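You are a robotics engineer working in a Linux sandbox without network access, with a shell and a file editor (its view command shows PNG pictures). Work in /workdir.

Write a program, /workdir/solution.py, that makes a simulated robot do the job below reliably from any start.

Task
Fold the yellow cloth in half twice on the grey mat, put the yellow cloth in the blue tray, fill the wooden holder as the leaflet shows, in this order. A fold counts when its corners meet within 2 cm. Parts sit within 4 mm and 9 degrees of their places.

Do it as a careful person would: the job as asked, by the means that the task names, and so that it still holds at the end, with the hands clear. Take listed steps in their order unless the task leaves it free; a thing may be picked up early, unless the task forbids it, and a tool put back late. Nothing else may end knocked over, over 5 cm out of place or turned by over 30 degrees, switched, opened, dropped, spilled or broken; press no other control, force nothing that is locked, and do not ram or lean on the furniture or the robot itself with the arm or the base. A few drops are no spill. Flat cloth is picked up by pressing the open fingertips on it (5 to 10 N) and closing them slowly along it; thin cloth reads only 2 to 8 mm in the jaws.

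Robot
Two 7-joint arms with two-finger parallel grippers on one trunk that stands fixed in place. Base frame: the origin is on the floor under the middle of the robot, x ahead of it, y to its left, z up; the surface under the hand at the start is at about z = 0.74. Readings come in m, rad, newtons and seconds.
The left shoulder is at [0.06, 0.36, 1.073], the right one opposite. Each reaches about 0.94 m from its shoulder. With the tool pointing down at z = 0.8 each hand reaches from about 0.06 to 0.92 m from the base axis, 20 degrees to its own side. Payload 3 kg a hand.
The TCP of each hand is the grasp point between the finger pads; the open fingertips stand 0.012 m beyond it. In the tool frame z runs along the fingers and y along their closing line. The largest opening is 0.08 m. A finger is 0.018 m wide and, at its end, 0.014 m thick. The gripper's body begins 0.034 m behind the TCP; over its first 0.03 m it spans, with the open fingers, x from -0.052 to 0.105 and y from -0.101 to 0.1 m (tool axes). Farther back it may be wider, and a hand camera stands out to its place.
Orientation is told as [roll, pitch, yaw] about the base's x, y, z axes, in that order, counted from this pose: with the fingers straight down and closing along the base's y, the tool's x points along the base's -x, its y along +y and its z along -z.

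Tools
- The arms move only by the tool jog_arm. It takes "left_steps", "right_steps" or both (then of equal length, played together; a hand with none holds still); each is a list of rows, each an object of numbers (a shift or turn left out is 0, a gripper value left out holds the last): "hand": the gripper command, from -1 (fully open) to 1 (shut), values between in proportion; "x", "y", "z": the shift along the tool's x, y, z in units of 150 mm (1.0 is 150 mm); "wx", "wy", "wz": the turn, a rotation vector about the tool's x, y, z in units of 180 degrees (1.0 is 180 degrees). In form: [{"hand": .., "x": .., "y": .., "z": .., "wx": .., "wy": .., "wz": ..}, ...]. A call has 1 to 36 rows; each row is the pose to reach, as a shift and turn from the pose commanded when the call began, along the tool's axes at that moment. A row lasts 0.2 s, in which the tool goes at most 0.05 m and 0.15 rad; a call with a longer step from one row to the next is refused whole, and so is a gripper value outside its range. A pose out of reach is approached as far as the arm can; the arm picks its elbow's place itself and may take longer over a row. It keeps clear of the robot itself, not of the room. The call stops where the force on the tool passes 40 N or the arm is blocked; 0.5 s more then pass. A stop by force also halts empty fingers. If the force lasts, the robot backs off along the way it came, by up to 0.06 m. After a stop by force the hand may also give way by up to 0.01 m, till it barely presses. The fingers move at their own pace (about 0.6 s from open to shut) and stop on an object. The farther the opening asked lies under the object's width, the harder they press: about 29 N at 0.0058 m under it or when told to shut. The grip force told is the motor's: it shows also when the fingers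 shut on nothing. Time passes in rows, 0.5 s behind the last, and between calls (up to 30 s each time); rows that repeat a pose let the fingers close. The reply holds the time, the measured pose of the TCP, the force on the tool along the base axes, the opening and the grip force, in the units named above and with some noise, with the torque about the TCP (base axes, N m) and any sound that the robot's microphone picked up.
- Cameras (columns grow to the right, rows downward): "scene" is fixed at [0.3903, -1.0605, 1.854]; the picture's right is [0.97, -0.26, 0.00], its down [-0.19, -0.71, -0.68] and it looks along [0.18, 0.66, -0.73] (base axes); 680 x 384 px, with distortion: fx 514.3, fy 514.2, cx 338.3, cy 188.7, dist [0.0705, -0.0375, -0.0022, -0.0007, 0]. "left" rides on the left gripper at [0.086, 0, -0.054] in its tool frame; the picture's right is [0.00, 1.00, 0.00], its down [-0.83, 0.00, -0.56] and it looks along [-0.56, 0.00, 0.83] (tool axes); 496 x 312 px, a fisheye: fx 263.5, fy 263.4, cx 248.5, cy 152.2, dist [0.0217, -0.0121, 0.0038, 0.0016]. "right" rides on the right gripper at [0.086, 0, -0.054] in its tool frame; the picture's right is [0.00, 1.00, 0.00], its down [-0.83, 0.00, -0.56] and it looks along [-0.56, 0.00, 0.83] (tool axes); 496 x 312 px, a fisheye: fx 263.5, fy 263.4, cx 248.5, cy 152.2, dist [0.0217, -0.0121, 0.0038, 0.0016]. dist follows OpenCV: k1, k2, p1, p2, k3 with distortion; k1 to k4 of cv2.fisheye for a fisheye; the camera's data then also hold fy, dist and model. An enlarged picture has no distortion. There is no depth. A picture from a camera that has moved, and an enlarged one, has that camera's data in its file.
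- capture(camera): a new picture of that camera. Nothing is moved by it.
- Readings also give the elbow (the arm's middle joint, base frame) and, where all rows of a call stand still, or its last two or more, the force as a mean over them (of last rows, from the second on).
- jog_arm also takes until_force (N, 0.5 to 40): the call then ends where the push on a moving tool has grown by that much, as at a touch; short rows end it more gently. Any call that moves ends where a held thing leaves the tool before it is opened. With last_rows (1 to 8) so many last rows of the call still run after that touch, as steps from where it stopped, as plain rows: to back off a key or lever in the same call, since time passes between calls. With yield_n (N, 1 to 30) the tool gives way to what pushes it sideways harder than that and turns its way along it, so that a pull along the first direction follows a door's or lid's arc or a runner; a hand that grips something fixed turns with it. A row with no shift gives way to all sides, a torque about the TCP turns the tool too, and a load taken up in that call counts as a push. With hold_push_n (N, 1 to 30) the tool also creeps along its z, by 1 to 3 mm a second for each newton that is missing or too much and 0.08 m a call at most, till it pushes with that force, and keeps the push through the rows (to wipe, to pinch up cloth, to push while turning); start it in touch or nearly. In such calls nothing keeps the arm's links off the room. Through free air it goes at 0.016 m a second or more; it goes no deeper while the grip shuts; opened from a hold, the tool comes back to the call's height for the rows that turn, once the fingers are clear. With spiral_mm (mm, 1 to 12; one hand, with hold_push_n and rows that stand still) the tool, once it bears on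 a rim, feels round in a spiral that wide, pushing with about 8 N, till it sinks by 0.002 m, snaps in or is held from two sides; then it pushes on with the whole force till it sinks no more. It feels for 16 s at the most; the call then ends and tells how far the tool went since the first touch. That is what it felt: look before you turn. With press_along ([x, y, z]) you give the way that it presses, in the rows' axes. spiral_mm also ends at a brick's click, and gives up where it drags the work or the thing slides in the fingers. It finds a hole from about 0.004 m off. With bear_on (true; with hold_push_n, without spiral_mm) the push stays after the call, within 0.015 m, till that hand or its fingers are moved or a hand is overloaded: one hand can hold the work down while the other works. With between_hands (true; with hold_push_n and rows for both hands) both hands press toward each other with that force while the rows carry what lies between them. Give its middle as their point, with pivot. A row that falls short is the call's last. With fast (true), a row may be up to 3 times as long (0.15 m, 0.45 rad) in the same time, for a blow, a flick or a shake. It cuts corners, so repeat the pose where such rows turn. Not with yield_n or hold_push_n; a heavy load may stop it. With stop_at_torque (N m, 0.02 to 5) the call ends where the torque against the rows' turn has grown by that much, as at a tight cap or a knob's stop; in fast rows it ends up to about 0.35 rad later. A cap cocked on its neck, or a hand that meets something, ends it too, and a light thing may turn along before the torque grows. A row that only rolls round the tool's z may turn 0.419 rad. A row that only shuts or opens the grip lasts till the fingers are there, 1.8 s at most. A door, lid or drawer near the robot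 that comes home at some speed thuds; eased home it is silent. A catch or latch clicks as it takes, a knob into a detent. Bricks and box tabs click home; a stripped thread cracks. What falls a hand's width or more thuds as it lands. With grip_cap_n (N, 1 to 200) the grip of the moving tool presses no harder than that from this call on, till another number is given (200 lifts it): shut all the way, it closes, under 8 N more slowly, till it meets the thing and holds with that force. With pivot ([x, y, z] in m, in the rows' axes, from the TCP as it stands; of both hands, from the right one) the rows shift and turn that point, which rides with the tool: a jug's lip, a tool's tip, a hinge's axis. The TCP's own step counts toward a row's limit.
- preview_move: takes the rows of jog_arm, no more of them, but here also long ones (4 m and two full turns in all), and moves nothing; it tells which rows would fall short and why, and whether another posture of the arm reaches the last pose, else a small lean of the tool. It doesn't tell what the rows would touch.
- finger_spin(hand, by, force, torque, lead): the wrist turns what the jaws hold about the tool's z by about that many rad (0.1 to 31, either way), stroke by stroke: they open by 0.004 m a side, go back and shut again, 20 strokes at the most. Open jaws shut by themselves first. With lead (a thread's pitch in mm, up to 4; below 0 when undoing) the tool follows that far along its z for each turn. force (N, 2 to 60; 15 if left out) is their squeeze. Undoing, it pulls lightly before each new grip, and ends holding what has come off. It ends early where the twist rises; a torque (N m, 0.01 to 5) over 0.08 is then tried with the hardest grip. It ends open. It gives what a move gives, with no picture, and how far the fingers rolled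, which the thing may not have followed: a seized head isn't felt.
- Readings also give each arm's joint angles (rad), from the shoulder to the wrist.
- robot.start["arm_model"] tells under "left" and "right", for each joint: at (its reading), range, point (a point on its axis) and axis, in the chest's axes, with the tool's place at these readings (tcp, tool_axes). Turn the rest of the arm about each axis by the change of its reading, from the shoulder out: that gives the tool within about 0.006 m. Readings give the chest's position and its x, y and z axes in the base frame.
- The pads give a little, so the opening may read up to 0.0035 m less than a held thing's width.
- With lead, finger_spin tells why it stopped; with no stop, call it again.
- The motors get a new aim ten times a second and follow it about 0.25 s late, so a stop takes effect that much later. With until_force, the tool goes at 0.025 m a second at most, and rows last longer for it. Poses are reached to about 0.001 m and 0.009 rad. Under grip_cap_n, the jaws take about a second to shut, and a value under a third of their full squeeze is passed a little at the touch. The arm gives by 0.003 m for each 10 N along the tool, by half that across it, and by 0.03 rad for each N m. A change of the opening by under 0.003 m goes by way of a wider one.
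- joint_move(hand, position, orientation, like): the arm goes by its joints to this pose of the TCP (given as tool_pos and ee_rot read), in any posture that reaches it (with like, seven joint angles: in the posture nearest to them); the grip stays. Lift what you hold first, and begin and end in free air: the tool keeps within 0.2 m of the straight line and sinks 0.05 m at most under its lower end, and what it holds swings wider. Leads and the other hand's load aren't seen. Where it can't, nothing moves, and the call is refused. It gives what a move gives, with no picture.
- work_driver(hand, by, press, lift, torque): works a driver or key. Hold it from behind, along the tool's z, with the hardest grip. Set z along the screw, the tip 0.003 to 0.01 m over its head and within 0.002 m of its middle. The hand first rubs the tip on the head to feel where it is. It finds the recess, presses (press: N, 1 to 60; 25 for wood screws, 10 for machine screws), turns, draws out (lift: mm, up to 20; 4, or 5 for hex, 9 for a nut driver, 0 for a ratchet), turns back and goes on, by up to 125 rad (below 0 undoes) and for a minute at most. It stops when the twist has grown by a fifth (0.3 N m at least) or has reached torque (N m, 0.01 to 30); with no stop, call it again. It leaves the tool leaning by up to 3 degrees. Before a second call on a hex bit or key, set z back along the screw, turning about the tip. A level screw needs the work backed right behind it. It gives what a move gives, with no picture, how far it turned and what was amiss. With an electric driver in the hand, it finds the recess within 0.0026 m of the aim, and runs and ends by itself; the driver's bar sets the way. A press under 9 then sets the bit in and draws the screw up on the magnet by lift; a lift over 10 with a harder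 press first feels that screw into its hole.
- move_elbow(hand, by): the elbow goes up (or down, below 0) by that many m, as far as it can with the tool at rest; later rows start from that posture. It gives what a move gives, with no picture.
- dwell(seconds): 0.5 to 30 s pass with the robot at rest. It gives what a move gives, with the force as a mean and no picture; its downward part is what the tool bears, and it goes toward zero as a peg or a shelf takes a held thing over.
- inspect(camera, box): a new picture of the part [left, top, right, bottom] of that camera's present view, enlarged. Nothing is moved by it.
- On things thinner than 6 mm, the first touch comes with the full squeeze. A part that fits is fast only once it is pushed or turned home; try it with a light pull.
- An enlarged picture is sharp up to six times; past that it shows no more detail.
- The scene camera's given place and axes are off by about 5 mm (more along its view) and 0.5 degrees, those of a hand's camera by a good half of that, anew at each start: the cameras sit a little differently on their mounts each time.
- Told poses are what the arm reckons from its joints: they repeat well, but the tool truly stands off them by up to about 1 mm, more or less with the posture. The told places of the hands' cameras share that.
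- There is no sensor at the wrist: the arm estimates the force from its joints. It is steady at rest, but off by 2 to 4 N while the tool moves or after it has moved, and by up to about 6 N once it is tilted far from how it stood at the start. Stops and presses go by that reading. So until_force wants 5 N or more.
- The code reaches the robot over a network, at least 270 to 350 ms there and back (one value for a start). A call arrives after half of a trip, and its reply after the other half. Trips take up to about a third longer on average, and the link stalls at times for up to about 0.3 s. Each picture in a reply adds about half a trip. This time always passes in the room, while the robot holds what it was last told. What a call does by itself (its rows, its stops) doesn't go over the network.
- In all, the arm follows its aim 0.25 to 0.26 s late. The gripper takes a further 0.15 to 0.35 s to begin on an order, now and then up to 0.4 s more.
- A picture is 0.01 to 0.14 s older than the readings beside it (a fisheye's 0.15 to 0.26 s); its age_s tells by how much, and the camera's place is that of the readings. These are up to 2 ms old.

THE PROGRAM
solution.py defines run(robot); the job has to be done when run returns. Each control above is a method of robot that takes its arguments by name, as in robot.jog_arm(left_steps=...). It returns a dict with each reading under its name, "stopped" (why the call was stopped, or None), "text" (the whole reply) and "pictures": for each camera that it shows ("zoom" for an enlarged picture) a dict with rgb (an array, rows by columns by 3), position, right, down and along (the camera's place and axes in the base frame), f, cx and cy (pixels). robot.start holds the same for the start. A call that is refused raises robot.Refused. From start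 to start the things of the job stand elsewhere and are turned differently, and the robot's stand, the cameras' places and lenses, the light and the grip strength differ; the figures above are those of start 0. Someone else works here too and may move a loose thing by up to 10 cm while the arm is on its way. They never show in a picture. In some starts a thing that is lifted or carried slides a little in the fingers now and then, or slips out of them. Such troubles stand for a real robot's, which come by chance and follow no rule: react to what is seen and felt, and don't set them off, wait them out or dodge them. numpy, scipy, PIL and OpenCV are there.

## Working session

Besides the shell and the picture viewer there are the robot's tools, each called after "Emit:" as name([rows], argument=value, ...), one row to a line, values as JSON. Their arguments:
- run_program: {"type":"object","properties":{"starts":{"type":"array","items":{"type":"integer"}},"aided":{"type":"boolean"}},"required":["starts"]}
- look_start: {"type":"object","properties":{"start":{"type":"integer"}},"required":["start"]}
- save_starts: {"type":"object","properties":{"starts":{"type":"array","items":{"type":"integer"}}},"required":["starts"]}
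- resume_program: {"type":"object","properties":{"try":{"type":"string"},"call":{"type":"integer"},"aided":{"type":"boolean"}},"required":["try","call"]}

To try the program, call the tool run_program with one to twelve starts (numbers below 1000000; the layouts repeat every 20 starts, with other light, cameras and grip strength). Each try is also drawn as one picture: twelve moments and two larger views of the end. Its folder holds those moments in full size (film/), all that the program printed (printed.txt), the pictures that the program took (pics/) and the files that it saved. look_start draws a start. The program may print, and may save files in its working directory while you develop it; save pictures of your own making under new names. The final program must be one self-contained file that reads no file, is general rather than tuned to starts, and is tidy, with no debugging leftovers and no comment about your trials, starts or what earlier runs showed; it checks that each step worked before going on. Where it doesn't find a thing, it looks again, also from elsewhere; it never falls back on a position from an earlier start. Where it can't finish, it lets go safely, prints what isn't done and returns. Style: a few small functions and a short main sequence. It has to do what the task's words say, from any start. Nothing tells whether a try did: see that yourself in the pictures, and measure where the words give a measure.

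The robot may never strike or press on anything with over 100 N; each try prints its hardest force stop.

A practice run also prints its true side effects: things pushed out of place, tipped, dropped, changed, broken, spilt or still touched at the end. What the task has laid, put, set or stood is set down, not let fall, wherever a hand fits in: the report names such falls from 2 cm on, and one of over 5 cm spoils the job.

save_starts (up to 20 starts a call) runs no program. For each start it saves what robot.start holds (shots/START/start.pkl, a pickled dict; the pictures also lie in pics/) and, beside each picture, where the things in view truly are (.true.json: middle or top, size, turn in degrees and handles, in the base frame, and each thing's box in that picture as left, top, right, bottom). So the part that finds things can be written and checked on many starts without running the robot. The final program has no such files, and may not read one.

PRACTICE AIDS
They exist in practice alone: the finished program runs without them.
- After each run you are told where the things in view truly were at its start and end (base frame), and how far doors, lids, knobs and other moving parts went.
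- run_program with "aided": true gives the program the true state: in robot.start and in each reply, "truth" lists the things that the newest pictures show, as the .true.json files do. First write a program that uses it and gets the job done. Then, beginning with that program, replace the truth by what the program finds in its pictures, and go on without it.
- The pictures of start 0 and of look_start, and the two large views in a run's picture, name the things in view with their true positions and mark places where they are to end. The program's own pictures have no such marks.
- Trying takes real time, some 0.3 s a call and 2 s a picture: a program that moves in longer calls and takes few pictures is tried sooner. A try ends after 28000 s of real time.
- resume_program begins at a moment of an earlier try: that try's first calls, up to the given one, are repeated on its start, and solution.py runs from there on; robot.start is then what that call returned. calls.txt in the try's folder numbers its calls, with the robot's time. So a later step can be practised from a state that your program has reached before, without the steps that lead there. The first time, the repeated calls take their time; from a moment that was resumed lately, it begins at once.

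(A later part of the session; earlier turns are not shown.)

Emit:
run_program(starts=[2360,2361,2362,2366,2367,2368,2370,2372,2377,2379,2364,2399], aided=true)

```text
start 2360: the program ran to its end; ended at 516 s after 250 calls; force stops 0; side effects: none; picture: runs/049_start2360/film.png
truly, at the start (base frame, m): yellow cloth middle [0.63, 0.097, 0.755], its own corners [[0.652, 0.12, 0.741], [0.682, 0.06, 0.741], [0.52, 0.056, 0.741], [0.588, 0.225, 0.743]], 27% lying open; grey mat top [0.78, 0.045, 0.74], turned -90.0 degrees; cloth tray top [0.591, 0.392, 0.744], turned -106.0 degrees; finger cot jar middle [0.632, -0.468, 0.769], turned -78.0 degrees; cleaner bottle middle [0.516, -0.148, 0.79], turned -97.0 degrees; oil bottle middle [0.49, -0.287, 0.787], turned -133.0 degrees; dusting brush middle [0.547, -0.328, 0.787], turned -91.0 degrees; deburring stone middle [0.575, -0.149, 0.777], turned -40.0 degrees; wooden holder middle [0.705, -0.285, 0.754], turned -90.0 degrees; blue tray middle [0.591, 0.392, 0.754], turned -106.0 degrees; leaflet middle [0.964, -0.347, 0.873], turned -80.0 degrees
truly, at the end (base frame, m): yellow cloth middle [0.6, 0.389, 0.749], its own corners [[0.517, 0.34, 0.745], [0.508, 0.353, 0.746], [0.509, 0.352, 0.755], [0.514, 0.351, 0.745]], 26% lying open; grey mat top [0.78, 0.045, 0.74], turned -90.0 degrees; cloth tray top [0.591, 0.392, 0.744], turned -106.0 degrees; finger cot jar middle [0.632, -0.468, 0.769], turned -78.0 degrees; cleaner bottle middle [0.57, -0.238, 0.79], turned -97.0 degrees; oil bottle middle [0.49, -0.287, 0.787], turned -133.0 degrees; dusting brush middle [0.547, -0.328, 0.787], turned -91.0 degrees; deburring stone middle [0.541, -0.417, 0.777], turned -119.0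 degrees; blue tray middle [0.591, 0.392, 0.754], turned -106.0 degrees; wooden holder middle [0.705, -0.285, 0.754], turned -90.0 degrees
Trying again: the pinch was stopped

start 2361: the program ran to its end; ended at 589 s after 253 calls; force stops 0; side effects: none; picture: runs/049_start2361/film.png
truly, at the start (base frame, m): yellow cloth middle [0.671, 0.027, 0.755], its own corners [[0.684, 0.049, 0.741], [0.73, -0.003, 0.741], [0.573, -0.042, 0.741], [0.593, 0.153, 0.741]], 33% lying open; grey mat top [0.83, 0.045, 0.74], turned -90.0 degrees; cloth tray top [0.809, 0.371, 0.744], turned -60.0 degrees; finger cot jar middle [0.766, -0.073, 0.769], turned 50.0 degrees; cleaner bottle middle [0.549, -0.289, 0.79], turned 106.0 degrees; oil bottle middle [0.519, -0.123, 0.787], turned -96.0 degrees; dusting brush middle [0.633, -0.369, 0.787], turned -100.0 degrees; deburring stone middle [0.546, -0.211, 0.777], turned -104.0 degrees; wooden holder middle [0.755, -0.285, 0.754], turned -90.0 degrees; blue tray middle [0.809, 0.371, 0.754], turned -60.0 degrees
truly, at the end (base frame, m): yellow cloth middle [0.689, 0.009, 0.746], its own corners [[0.563, 0.153, 0.741], [0.611, -0.136, 0.75], [0.735, -0.033, 0.743], [0.632, 0.064, 0.742]], 54% lying open; grey mat top [0.83, 0.045, 0.74], turned -90.0 degrees; cloth tray top [0.809, 0.371, 0.744], turned -60.0 degrees; finger cot jar middle [0.759, -0.465, 0.769], turned 50.0 degrees; cleaner bottle middle [0.549, -0.289, 0.79], turned 106.0 degrees; oil bottle middle [0.66, -0.496, 0.787], turned -96.0 degrees; dusting brush middle [0.633, -0.369, 0.787], turned -100.0 degrees; deburring stone middle [0.59, -0.447, 0.777], turned -90.0 degrees; wooden holder middle [0.755, -0.285, 0.754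], turned -90.0 degrees; leaflet middle [0.969, -0.244, 0.873], turned -76.0 degrees; thickness head middle [0.81, -0.88, 0.815], turned -90.0 degrees
Not done

start 2362: the program ran to its end; ended at 478 s after 240 calls; force stops 0; side effects: none; picture: runs/049_start2362/film.png
truly, at the start (base frame, m): yellow cloth middle [0.775, 0.117, 0.758], its own corners [[0.789, 0.141, 0.745], [0.832, 0.084, 0.741], [0.676, 0.083, 0.741], [0.699, 0.249, 0.742]], 34% lying open; grey mat top [0.93, 0.095, 0.74], turned -90.0 degrees; cloth tray top [0.784, 0.411, 0.744], turned -67.0 degrees; finger cot jar middle [0.678, -0.413, 0.769], turned 155.0 degrees; cleaner bottle middle [0.667, -0.159, 0.79], turned 149.0 degrees; oil bottle middle [0.81, -0.373, 0.787], turned -108.0 degrees; dusting brush middle [0.653, -0.237, 0.787], turned -105.0 degrees; deburring stone middle [0.745, -0.16, 0.777], turned -38.0 degrees; blue tray middle [0.784, 0.411, 0.754], turned -67.0 degrees
truly, at the end (base frame, m): yellow cloth middle [0.787, 0.415, 0.748], its own corners [[0.751, 0.327, 0.745], [0.748, 0.33, 0.757], [0.747, 0.322, 0.749], [0.754, 0.321, 0.747]], 27% lying open; grey mat top [0.93, 0.095, 0.74], turned -90.0 degrees; cloth tray top [0.784, 0.411, 0.744], turned -67.0 degrees; finger cot jar middle [0.678, -0.413, 0.769], turned 155.0 degrees; cleaner bottle middle [0.712, -0.315, 0.79], turned 149.0 degrees; oil bottle middle [0.81, -0.373, 0.787], turned -108.0 degrees; dusting brush middle [0.653, -0.237, 0.787], turned -105.0 degrees; deburring stone middle [0.731, -0.225, 0.777], turned -60.0 degrees; blue tray middle [0.784, 0.411, 0.754], turned -67.0 degrees; wooden holder middle [0.855, -0.235, 0.754], turned -90.0 degrees
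Trying again: the fingers did not get all of the hem

start 2366: the program ran to its end; ended at 479 s after 238 calls; force stops 0; side effects: none; picture: runs/049_start2366/film.png
truly, at the start (base frame, m): yellow cloth middle [0.64, 0.078, 0.758], its own corners [[0.64, 0.116, 0.741], [0.697, 0.065, 0.741], [0.604, -0.036, 0.741], [0.52, 0.16, 0.741]], 31% lying open; grey mat top [0.78, 0.045, 0.74], turned -90.0 degrees; cloth tray top [0.605, 0.34, 0.744], turned -59.0 degrees; finger cot jar middle [0.555, -0.152, 0.769], turned 34.0 degrees; cleaner bottle middle [0.673, -0.115, 0.79], turned -2.0 degrees; oil bottle middle [0.476, -0.438, 0.787], turned 72.0 degrees; dusting brush middle [0.514, -0.22, 0.787], turned -96.0 degrees; deburring stone middle [0.593, -0.254, 0.777], turned -91.0 degrees; wooden holder middle [0.705, -0.285, 0.754], turned -90.0 degrees; blue tray middle [0.605, 0.34, 0.754], turned -59.0 degrees
truly, at the end (base frame, m): yellow cloth middle [0.605, 0.339, 0.749], its own corners [[0.582, 0.244, 0.745], [0.578, 0.248, 0.756], [0.582, 0.242, 0.751], [0.582, 0.242, 0.746]], 26% lying open; grey mat top [0.78, 0.045, 0.74], turned -90.0 degrees; cloth tray top [0.605, 0.34, 0.744], turned -59.0 degrees; finger cot jar middle [0.58, -0.455, 0.769], turned 34.0 degrees; cleaner bottle middle [0.57, -0.345, 0.79], turned -3.0 degrees; oil bottle middle [0.476, -0.438, 0.787], turned 72.0 degrees; dusting brush middle [0.488, -0.294, 0.787], turned -153.0 degrees; deburring stone middle [0.678, -0.455, 0.777], turned -91.0 degrees; blue tray middle [0.605, 0.34, 0.754], turned -59.0 degrees; wooden holder middle [0.705, -0.285, 0.754], turned -90.0 degrees

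start 2367: the program ran to its end; ended at 456 s after 223 calls; force stops 0; side effects: none; picture: runs/049_start2367/film.png
truly, at the start (base frame, m): yellow cloth middle [0.714, 0.106, 0.758], its own corners [[0.72, 0.129, 0.743], [0.766, 0.077, 0.741], [0.625, 0.044, 0.741], [0.611, 0.206, 0.742]], 29% lying open; grey mat top [0.88, 0.045, 0.74], turned -90.0 degrees; cloth tray top [0.828, 0.415, 0.744], turned -122.0 degrees; finger cot jar middle [0.589, -0.444, 0.769], turned 74.0 degrees; cleaner bottle middle [0.813, -0.14, 0.79], turned 68.0 degrees; oil bottle middle [0.731, -0.444, 0.787], turned 56.0 degrees; dusting brush middle [0.674, -0.264, 0.787], turned -123.0 degrees; deburring stone middle [0.719, -0.153, 0.777], turned -35.0 degrees
truly, at the end (base frame, m): yellow cloth middle [0.834, 0.422, 0.748], its own corners [[0.856, 0.325, 0.745], [0.845, 0.328, 0.758], [0.85, 0.324, 0.753], [0.855, 0.327, 0.748]], 27% lying open; grey mat top [0.88, 0.045, 0.74], turned -90.0 degrees; cloth tray top [0.828, 0.415, 0.744], turned -122.0 degrees; finger cot jar middle [0.589, -0.444, 0.769], turned 74.0 degrees; cleaner bottle middle [0.601, -0.217, 0.79], turned 68.0 degrees; oil bottle middle [0.731, -0.444, 0.787], turned 56.0 degrees; dusting brush middle [0.674, -0.264, 0.787], turned -123.0 degrees; deburring stone middle [0.64, -0.346, 0.777], turned 90.0 degrees; blue tray middle [0.828, 0.415, 0.754], turned -122.0 degrees; wooden holder middle [0.805, -0.285, 0.754], turned -90.0 degrees

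start 2368: the program ran to its end; ended at 648 s after 304 calls; force stops 0; side effects: none; picture: runs/049_start2368/film.png
truly, at the start (base frame, m): yellow cloth middle [0.729, 0.059, 0.759], its own corners [[0.727, 0.076, 0.741], [0.78, 0.031, 0.741], [0.643, -0.009, 0.741], [0.636, 0.174, 0.742]], 32% lying open; grey mat top [0.88, -0.005, 0.74], turned -90.0 degrees; cloth tray top [0.856, 0.309, 0.744], turned -110.0 degrees; finger cot jar middle [0.745, -0.555, 0.769], turned 74.0 degrees; cleaner bottle middle [0.795, -0.193, 0.79], turned -109.0 degrees; oil bottle middle [0.703, -0.251, 0.787], turned -80.0 degrees; dusting brush middle [0.63, -0.351, 0.787], turned -70.0 degrees; deburring stone middle [0.635, -0.225, 0.777], turned -59.0 degrees
truly, at the end (base frame, m): yellow cloth middle [0.861, 0.303, 0.749], its own corners [[0.771, 0.262, 0.747], [0.77, 0.27, 0.751], [0.769, 0.27, 0.753], [0.77, 0.272, 0.745]], 27% lying open; grey mat top [0.88, -0.005, 0.74], turned -90.0 degrees; cloth tray top [0.856, 0.309, 0.744], turned -110.0 degrees; finger cot jar middle [0.745, -0.555, 0.769], turned 74.0 degrees; cleaner bottle middle [0.69, -0.39, 0.79], turned -108.0 degrees; oil bottle middle [0.68, -0.287, 0.787], turned -81.0 degrees; dusting brush middle [0.63, -0.351, 0.787], turned -70.0 degrees; deburring stone middle [0.634, -0.468, 0.777], turned -60.0 degrees; blue tray middle [0.856, 0.309, 0.754], turned -110.0 degrees; wooden holder middle [0.805, -0.335, 0.754], turned -90.0 degrees
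Trying again: the cleaner bottle slipped
Trying again: the fingers did not get all of the hem
Trying again: the cloth's hem does not come to the table's edge

start 2370: the program ran to its end; ended at 648 s after 286 calls; force stops 2, the hardest at 40 N; side effects: none; picture: runs/049_start2370/film.png
truly, at the start (base frame, m): yellow cloth middle [0.545, 0.014, 0.757], its own corners [[0.543, 0.035, 0.741], [0.598, 0.002, 0.741], [0.456, -0.066, 0.741], [0.435, 0.106, 0.741]], 31% lying open; grey mat top [0.73, 0.045, 0.74], turned -90.0 degrees; cloth tray top [0.653, 0.371, 0.744], turned -89.0 degrees; finger cot jar middle [0.489, -0.409, 0.769], turned -170.0 degrees; cleaner bottle middle [0.465, -0.264, 0.79], turned -43.0 degrees; oil bottle middle [0.421, -0.466, 0.787], turned 9.0 degrees; dusting brush middle [0.538, -0.341, 0.787], turned -114.0 degrees; deburring stone middle [0.567, -0.164, 0.777], turned -81.0 degrees; wooden holder middle [0.655, -0.285, 0.754], turned -90.0 degrees
truly, at the end (base frame, m): yellow cloth middle [0.584, 0.1, 0.743], its own corners [[0.691, -0.041, 0.759], [0.673, 0.213, 0.75], [0.442, 0.234, 0.759], [0.445, -0.05, 0.742]], 87% lying open; grey mat top [0.73, 0.045, 0.74], turned -90.0 degrees; cloth tray top [0.653, 0.371, 0.744], turned -89.0 degrees; finger cot jar middle [0.489, -0.409, 0.769], turned -170.0 degrees; cleaner bottle middle [0.46, -0.296, 0.79], turned -43.0 degrees; oil bottle middle [0.421, -0.466, 0.787], turned 9.0 degrees; dusting brush middle [0.538, -0.341, 0.787], turned -114.0 degrees; deburring stone middle [0.577, -0.454, 0.777], turned -91.0 degrees; blue tray middle [0.653, 0.371, 0.754], turned -89.0 degrees; wooden holder middle [0.655, -0.285, 0.754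], turned -90.0 degrees
Trying again: a corner of the cloth does not lie flat
Trying again: a hand did not get to where it was sent
Trying again: the pinch was stopped
Not done

start 2372: the program ran to its end; ended at 467 s after 243 calls; force stops 0; side effects: none; picture: runs/049_start2372/film.png
truly, at the start (base frame, m): yellow cloth middle [0.711, 0.052, 0.759], its own corners [[0.722, 0.07, 0.743], [0.762, 0.009, 0.741], [0.62, -0.003, 0.741], [0.635, 0.169, 0.742]], 27% lying open; grey mat top [0.83, -0.005, 0.74], turned -90.0 degrees; cloth tray top [0.773, 0.286, 0.744], turned -117.0 degrees; finger cot jar middle [0.751, -0.512, 0.769], turned -23.0 degrees; cleaner bottle middle [0.692, -0.118, 0.79], turned -15.0 degrees; oil bottle middle [0.53, -0.117, 0.787], turned -54.0 degrees; dusting brush middle [0.63, -0.419, 0.787], turned -73.0 degrees; deburring stone middle [0.709, -0.173, 0.777], turned -43.0 degrees; blue tray middle [0.773, 0.286, 0.754], turned -117.0 degrees; wooden holder middle [0.755, -0.335, 0.754], turned -90.0 degrees
truly, at the end (base frame, m): yellow cloth middle [0.78, 0.279, 0.751], its own corners [[0.683, 0.258, 0.745], [0.685, 0.262, 0.757], [0.681, 0.26, 0.75], [0.684, 0.255, 0.747]], 25% lying open; grey mat top [0.83, -0.005, 0.74], turned -90.0 degrees; cloth tray top [0.773, 0.286, 0.744], turned -117.0 degrees; finger cot jar middle [0.751, -0.512, 0.769], turned -23.0 degrees; cleaner bottle middle [0.61, -0.345, 0.79], turned -15.0 degrees; oil bottle middle [0.585, -0.496, 0.787], turned -54.0 degrees; dusting brush middle [0.63, -0.419, 0.787], turned -73.0 degrees; deburring stone middle [0.547, -0.376, 0.777], turned -90.0 degrees; blue tray middle [0.773, 0.286, 0.754], turned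 -117.0 degrees; wooden holder middle [0.755, -0.335, 0.754], turned -90.0 degrees

start 2377: the program ran to its end; ended at 463 s after 232 calls; force stops 0; side effects: none; picture: runs/049_start2377/film.png
truly, at the start (base frame, m): yellow cloth middle [0.644, 0.007, 0.756], its own corners [[0.649, 0.033, 0.741], [0.706, -0.012, 0.741], [0.589, -0.092, 0.741], [0.523, 0.083, 0.743]], 30% lying open; grey mat top [0.78, -0.005, 0.74], turned -90.0 degrees; cloth tray top [0.73, 0.315, 0.744], turned -117.0 degrees; finger cot jar middle [0.519, -0.325, 0.769], turned 79.0 degrees; cleaner bottle middle [0.563, -0.173, 0.79], turned -77.0 degrees; oil bottle middle [0.549, -0.232, 0.787], turned -41.0 degrees; dusting brush middle [0.616, -0.432, 0.787], turned -69.0 degrees; deburring stone middle [0.483, -0.187, 0.777], turned -75.0 degrees; blue tray middle [0.73, 0.315, 0.754], turned -117.0 degrees; wooden holder middle [0.705, -0.335, 0.754], turned -90.0 degrees
truly, at the end (base frame, m): yellow cloth middle [0.732, 0.32, 0.748], its own corners [[0.761, 0.226, 0.745], [0.753, 0.226, 0.757], [0.758, 0.223, 0.752], [0.76, 0.224, 0.748]], 27% lying open; grey mat top [0.78, -0.005, 0.74], turned -90.0 degrees; cloth tray top [0.73, 0.315, 0.744], turned -117.0 degrees; finger cot jar middle [0.519, -0.325, 0.769], turned 79.0 degrees; cleaner bottle middle [0.538, -0.483, 0.79], turned -77.0 degrees; oil bottle middle [0.728, -0.512, 0.787], turned -41.0 degrees; dusting brush middle [0.616, -0.432, 0.787], turned -69.0 degrees; deburring stone middle [0.648, -0.512, 0.777], turned 90.0 degrees; blue tray middle [0.73, 0.315, 0.754], turned -117.0 degrees; wooden holder middle [0.705, -0.335, 0.754], turned -90.0 degrees; leaflet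 middle [0.924, -0.24, 0.873], turned -75.0 degrees

start 2379: the program ran to its end; ended at 431 s after 210 calls; force stops 0; side effects: none; picture: runs/049_start2379/film.png
truly, at the start (base frame, m): yellow cloth middle [0.671, 0.134, 0.756], its own corners [[0.673, 0.147, 0.741], [0.726, 0.101, 0.741], [0.581, 0.062, 0.741], [0.579, 0.25, 0.742]], 31% lying open; grey mat top [0.83, 0.095, 0.74], turned -90.0 degrees; cloth tray top [0.609, 0.399, 0.744], turned -90.0 degrees; finger cot jar middle [0.673, 0.001, 0.769], turned 28.0 degrees; cleaner bottle middle [0.599, -0.38, 0.79], turned 5.0 degrees; oil bottle middle [0.605, -0.175, 0.787], turned -165.0 degrees; dusting brush middle [0.632, -0.301, 0.787], turned -110.0 degrees; deburring stone middle [0.619, -0.227, 0.777], turned -85.0 degrees; wooden holder middle [0.755, -0.235, 0.754], turned -90.0 degrees; blue tray middle [0.609, 0.399, 0.754], turned -90.0 degrees; leaflet middle [0.956, -0.285, 0.873], turned -97.0 degrees
truly, at the end (base frame, m): yellow cloth middle [0.611, 0.401, 0.749], its own corners [[0.54, 0.331, 0.745], [0.539, 0.341, 0.76], [0.537, 0.336, 0.748], [0.539, 0.334, 0.747]], 27% lying open; grey mat top [0.83, 0.095, 0.74], turned -90.0 degrees; cloth tray top [0.609, 0.399, 0.744], turned -90.0 degrees; finger cot jar middle [0.696, -0.417, 0.769], turned 28.0 degrees; cleaner bottle middle [0.599, -0.38, 0.79], turned 5.0 degrees; oil bottle middle [0.539, -0.208, 0.787], turned -165.0 degrees; dusting brush middle [0.632, -0.301, 0.787], turned -110.0 degrees; deburring stone middle [0.619, -0.227, 0.777], turned -85.0 degrees; blue tray middle [0.609, 0.399, 0.754], turned -90.0 degrees; wooden holder middle [0.755, -0.235, 0.754], turned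 -90.0 degrees; leaflet middle [0.956, -0.285, 0.873], turned -97.0 degrees

start 2364: the program ran to its end; ended at 469 s after 236 calls; force stops 0; side effects: none; picture: runs/049_start2364/film.png
truly, at the start (base frame, m): yellow cloth middle [0.791, 0.09, 0.76], its own corners [[0.798, 0.121, 0.743], [0.859, 0.069, 0.741], [0.714, 0.002, 0.741], [0.701, 0.204, 0.741]], 32% lying open; grey mat top [0.93, 0.095, 0.74], turned -90.0 degrees; cloth tray top [0.787, 0.4, 0.744], turned -93.0 degrees; finger cot jar middle [0.867, -0.399, 0.769], turned -125.0 degrees; cleaner bottle middle [0.632, -0.199, 0.79], turned -25.0 degrees; oil bottle middle [0.695, -0.168, 0.787], turned 44.0 degrees; dusting brush middle [0.741, -0.327, 0.787], turned -81.0 degrees; deburring stone middle [0.787, -0.079, 0.777], turned -64.0 degrees; wooden holder middle [0.855, -0.235, 0.754], turned -90.0 degrees
truly, at the end (base frame, m): yellow cloth middle [0.791, 0.4, 0.748], its own corners [[0.714, 0.338, 0.745], [0.717, 0.342, 0.757], [0.713, 0.338, 0.75], [0.716, 0.337, 0.746]], 26% lying open; grey mat top [0.93, 0.095, 0.74], turned -90.0 degrees; cloth tray top [0.787, 0.4, 0.744], turned -93.0 degrees; finger cot jar middle [0.867, -0.399, 0.769], turned -125.0 degrees; cleaner bottle middle [0.771, -0.436, 0.79], turned -25.0 degrees; oil bottle middle [0.683, -0.397, 0.787], turned 44.0 degrees; dusting brush middle [0.741, -0.327, 0.787], turned -81.0 degrees; deburring stone middle [0.705, -0.257, 0.777], turned 30.0 degrees; blue tray middle [0.787, 0.4, 0.754], turned -93.0 degrees; wooden holder middle [0.855, -0.235, 0.754], turned -90.0 degrees
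Trying again: the deburring stone slipped

start 2399: the program ran to its end; ended at 440 s after 211 calls; force stops 0; side effects: none; picture: runs/049_start2399/film.png
truly, at the start (base frame, m): yellow cloth middle [0.671, 0.134, 0.756], its own corners [[0.673, 0.147, 0.741], [0.726, 0.101, 0.741], [0.581, 0.062, 0.741], [0.579, 0.25, 0.742]], 31% lying open; grey mat top [0.83, 0.095, 0.74], turned -90.0 degrees; cloth tray top [0.609, 0.399, 0.744], turned -90.0 degrees; finger cot jar middle [0.673, 0.001, 0.769], turned 28.0 degrees; cleaner bottle middle [0.599, -0.38, 0.79], turned 5.0 degrees; oil bottle middle [0.605, -0.175, 0.787], turned -165.0 degrees; dusting brush middle [0.632, -0.301, 0.787], turned -110.0 degrees; deburring stone middle [0.619, -0.227, 0.777], turned -85.0 degrees; blue tray middle [0.609, 0.399, 0.754], turned -90.0 degrees; wooden holder middle [0.755, -0.235, 0.754], turned -90.0 degrees
truly, at the end (base frame, m): yellow cloth middle [0.611, 0.401, 0.748], its own corners [[0.541, 0.33, 0.745], [0.544, 0.335, 0.757], [0.541, 0.33, 0.751], [0.54, 0.328, 0.749]], 26% lying open; grey mat top [0.83, 0.095, 0.74], turned -90.0 degrees; cloth tray top [0.609, 0.399, 0.744], turned -90.0 degrees; finger cot jar middle [0.699, -0.418, 0.769], turned 28.0 degrees; cleaner bottle middle [0.599, -0.38, 0.79], turned 5.0 degrees; oil bottle middle [0.55, -0.279, 0.787], turned -165.0 degrees; dusting brush middle [0.632, -0.301, 0.787], turned -110.0 degrees; deburring stone middle [0.619, -0.227, 0.777], turned -85.0 degrees; blue tray middle [0.609, 0.399, 0.754], turned -90.0 degrees; wooden holder middle [0.755, -0.235, 0.754], turned -90.0 degrees; leaflet middle [0.956, -0.285, 0.873], turned -97.0 degrees
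```

```bash
cd /workdir && python3 sm.py 049 && python3 rel2.py 049 && wc -l src/*.py
```

```text
2360 1 14 v12:o0.27 SP STOP@116 !pinch_was_stopped v18:o0.59 SW v19:o0.6 SW v20:o0.69 SP v25:o0.96 SW v26:o0.96 F1 w1.9/1.8 v41:(6,11,299) TU v43:(5,9,296) F2 w1.8/2.4 w2.3/2.5 UNWIND@451 v61:(4,8,11) ST w4.1 v69:(6,9,18)
2361 0 14 v12:o0.33 SP v17:o0.69 SW v18:o0.71 SW v19:o0.72 GA UNWIND@236 v22:o0.41 SP v27:(43,161,249) SW v32:(38,177,230) SW v33:(38,178,250) SP v38:o0.55 SW v39:o0.54 SW v40:o0.55 SP v45:o0.5 SW v46:o0.54
2362 0 14 v12:o0.34 SP v17:o0.79 SW v18:o0.93 F1 w1.8/0.0 w2.0/0.0 !fingers_did_not_get_all v31:o0.95 F1 w1.8/2.6 v50:(5,18,294) TU v52:(6,19,296) F2 w2.3/2.4 v69:(5,6,13) ST w4.2 v77:(7,7,15)
2364 0 14 STOP@38 !deburring_stone_slipped v15:o0.32 SP v20:o0.71 SW v25:o0.77 F1 w1.8/1.5 v40:(4,11,292) TU v42:(4,10,291) F2 w2.4/2.4 v59:(3,4,14) ST w4.8 v67:(2,5,13)
2366 1 14 v18:o0.31 SP v23:o0.8 SW v24:o0.89 F1 w2.1/1.6 v41:(4,7,294) TU v43:(6,8,295) F2 w2.9/2.9 v58:(2,6,13) ST w4.2 w4.3 v68:(2,5,12)
2367 1 14 v9:o0.29 SP STOP@82 STOP@84 STOP@85 STOP@86 v22:o0.86 SW v23:o0.97 F1 w1.7/1.7 v38:(5,5,292) TU v40:(3,5,292) F2 w2.6/2.6 v55:(3,6,15) ST w5.3 v63:(4,8,17)
2368 0 14 STOP@44 !cleaner_bottle_slipped v11:o0.32 SP v20:o0.8 SW v21:o0.81 F1 w1.8/0.0 w1.8/0.0 !fingers_did_not_get_all v34:o0.87 F1 !cloth's_hem_does_not_come v43:o0.72 SP v48:o0.95 SW v49:o0.96 F1 w1.5/1.8 v66:(4,9,300) TU v68:(4,10,298) F2 w2.2/2.4 v85:(2,8,11) ST w4.8 v93:(2,6,10)
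2370 0 14 v9:o0.31 SP v14:o0.71 SW STOP@142 UNWIND@155 v20:o0.55 SP v25:o0.58 SW v27:o0.52 F1 w2.1/1.9 w2.1/3.4 !corner_of_the_cloth_does v44:o0.46 SP v49:o0.81 SW v50:o0.82 SW SHORT@486 !hand_did_not_get_to UNWIND@496 v51:o0.82 SP STOP@514 !pinch_was_stopped v54:o0.65 SW v55:o0.72 SW v56:o0.72 SP v61:o0.86 SW
2372 1 14 v15:o0.27 SP v24:o0.82 SW v25:o0.83 F1 w1.6/1.6 v42:(7,9,292) TU v44:(7,9,294) F2 w2.4/2.2 v61:(5,7,14) ST w5.2 v69:(4,6,13)
2377 0 14 v15:o0.3 SP v20:o0.8 SW v21:o0.81 F1 w1.8/1.7 v38:(7,9,294) TU v40:(9,9,294) F2 w2.9/2.5 v57:(3,3,12) ST w4.3 v65:(4,5,14)
2379 1 14 v13:o0.31 SP v18:o0.96 SW v23:o0.98 F1 w1.9/1.7 v38:(4,9,289) TU v40:(4,9,288) F2 w2.4/2.4 UNWIND@362 v55:(2,3,18) ST w5.0 v63:(3,4,18)
2399 0 14 v9:o0.31 SP v14:o0.91 SW v19:o0.95 F1 w1.6/1.8 v34:(8,12,292) TU v36:(9,11,291) F2 w2.7/2.9 UNWIND@371 v53:(3,4,13) ST w5.1 v61:(3,5,13)
fold1 L | R: laid>opened>end
2360   8,-10,17 >  -2, -5, 0 >  -2, -6, 1 |  13, -7,21 >   4, -9, 8 >   4, -9, 5
2362  10,-10,22 >   0, -6, 5 >   0, -5, 2 |  22,  5,11 >  16,  3, 7 >  12,  3,13
2364  11, -9,18 >   1, -4, 1 >   1, -4, 1 |  18,  7,18 >   9,  2,10 >   8,  1, 8
2366  13, -3,17 >   3,  3, 3 >   3,  3, 0 |  13, 13,15 >   3,  6, 6 >   3,  5, 4
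2367   8, -6,21 >  -2, -3, 6 >  -3, -3, 3 |  17, 13,15 >   4,  3,10 >   2,  3, 4
2368  11,-10,20 >  -1, -7, 7 >  -1, -7, 6 |  13,  0,18 >   3, -4, 0 >   3, -3, 0
2372  12, -6,20 >   2, -2, 6 >   2, -2, 6 |  15,  6,19 >   6,  2, 8 >   5,  2, 7
2377  14, -8,21 >   5, -2, 9 >   5, -1, 5 |  12, 13,15 >   3,  6,10 >   2,  5, 7
2379  15, -6,25 >   2, -2, 6 >   2, -1, 3 |  14,  9,20 >   5,  2, 8 >   4,  3, 7
2399  16, -4,21 >   7,  0, 4 >   7,  0, 3 |  21, -1,20 >   9, -2, 6 >  10, -2, 6
fold2 laid|opened|end
2360  -9, -7, 1   7,  2,16   4, -2,26 |  -9, -7, 0  -3,  2, 1  -7,  1, 9 |  -9, -7, 0  -3,  2, 1  -7,  1, 8 =11
2362  -5, -1, 3  11,-10,11   9,  3,19 |  -6, -1, 1   5, -9,15  -4,  4, 4 |  -5, -1, 1   1, -1,12  -4,  4, 4 =13
2364  -3, -2, 2   9, -7,22   8, -2,23 |  -3, -1, 1   2, -4,13  -3,  1, 5 |  -3, -1, 1   2, -4,13  -3,  1, 5 =14
2366   2,  0, 1  15, -3,22  13,  0,25 |   2,  0, 1   6, -2,11  -1,  0, 6 |   2,  0, 1   6, -2,11  -1,  0, 6 =13
2367  -2, -1, 5  14, -1,20  13,  1,22 |  -2, -1, 2   7,  0,14   3,  1,12 |  -2, -1, 2   7,  0,13   2,  1,10 =15
2368  -9, -5, 4   5, -1,19   4, -5,25 |  -8, -5, 2  -3, -1, 8  -6, -3,10 |  -8, -5, 2  -4, -1, 8  -6, -2, 9 =11
2372  -4, -4, 6  11, -6,23  11,  0,23 |  -4, -3, 3   2, -2,15  -2,  3, 6 |  -4, -2, 2   2, -1,14  -2,  4, 6 =14
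2377  -2,  0, 6  12, -3,21  11, -1,22 |  -2,  1, 2   4,  1,11  -1,  2, 5 |  -2,  1, 2   4,  1,11  -1,  2, 5 =12
2379   1,  1, 2  16, -3,23  15, -2,25 |   2,  1, 3   9, -1,18   2,  2, 6 |   1,  1, 2   9, -1,16   2,  2, 5 =18
2399  -2,  1, 5  12, -9,22  11, -3,23 |  -2,  2, 2   2, -7,11  -2, -1, 4 |  -2,  2, 2   3, -7,10  -2, -1, 4 =13
stow laid|opened|end
2360 -10, -8, 4  -1,  4,11  -4,  0,14 |  -9, -7, 5   3,  7, 8   0,  4,12 | -10, -6, 0   0,  6, 1  -1,  5,10 =18
2362  -4, -1, 6   1,  3,10  -1,  3,12 |  -6, -3, 5   4,  0, 8  -1,  4,11 |  -7,  0, 2   4,  1,12  -3,  6, 4 =15
2364  -1, -2, 1  -1, -2, 5   0,  0, 5 |  -2, -1, 3   3, -2, 8   0,  2, 6 |  -1, -2, 1   4, -3,12   0,  1, 5 =13
2366   1,  1, 4   4,  3, 6  -1,  1, 8 |  -1,  1, 4   4,  2, 6  -1,  1, 7 |  -2,  1, 1   6,  1,11  -2,  1, 6 =12
2367   2,  0,-1   6,  2, 5   4,  1, 4 |   2,  0, 1   9,  4, 7   4,  5, 5 |   2, -1, 3  11,  3,13   5,  4, 8 =17
2368  -8, -6, 4  -2, -2, 6  -3, -3, 9 |  -8, -6, 6  -1,  1, 5  -2,  0, 8 |  -9, -4, 2  -2, -1, 6  -2,  0, 8 =10
2372  -3, -3, 3   1,  0, 8   4,  2, 7 |  -3, -3, 2   3,  1, 7   1,  2, 6 |  -2, -2, 2   4,  0,12   1,  3, 5 =13
2377   0,  0, 3   4,  2, 6   0,  0, 6 |   0,  1, 3   6,  3, 7   1,  4, 6 |   0,  2, 3   7,  4,12   1,  4, 7 =14
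2379   3,  2, 1   5,  3, 3   3,  3, 4 |   2,  1, 2   8,  0, 9   2,  3, 5 |   3,  1, 2  10,  1,15   5,  3, 3 =18
2399  -1,  1, 5   0, -2, 3  -1, -1, 5 |  -2, -1, 5   2, -3, 5  -1, -2, 6 |  -2,  1, 4   5, -3,12   0,  0, 6 =13
   176 src/a_base.py
   141 src/b_view.py
   244 src/c_cell.py
   356 src/d_parts.py
    36 src/dbg.py
    32 src/e1.py
    18 src/e2.py
    58 src/e3.py
    11 src/e4.py
    68 src/e5.py
    22 src/e6.py
    13 src/e7.py
    27 src/e8.py
   532 src/e_cloth.py
    48 src/f_main.py
   119 src/xlib.py
  1901 total
```

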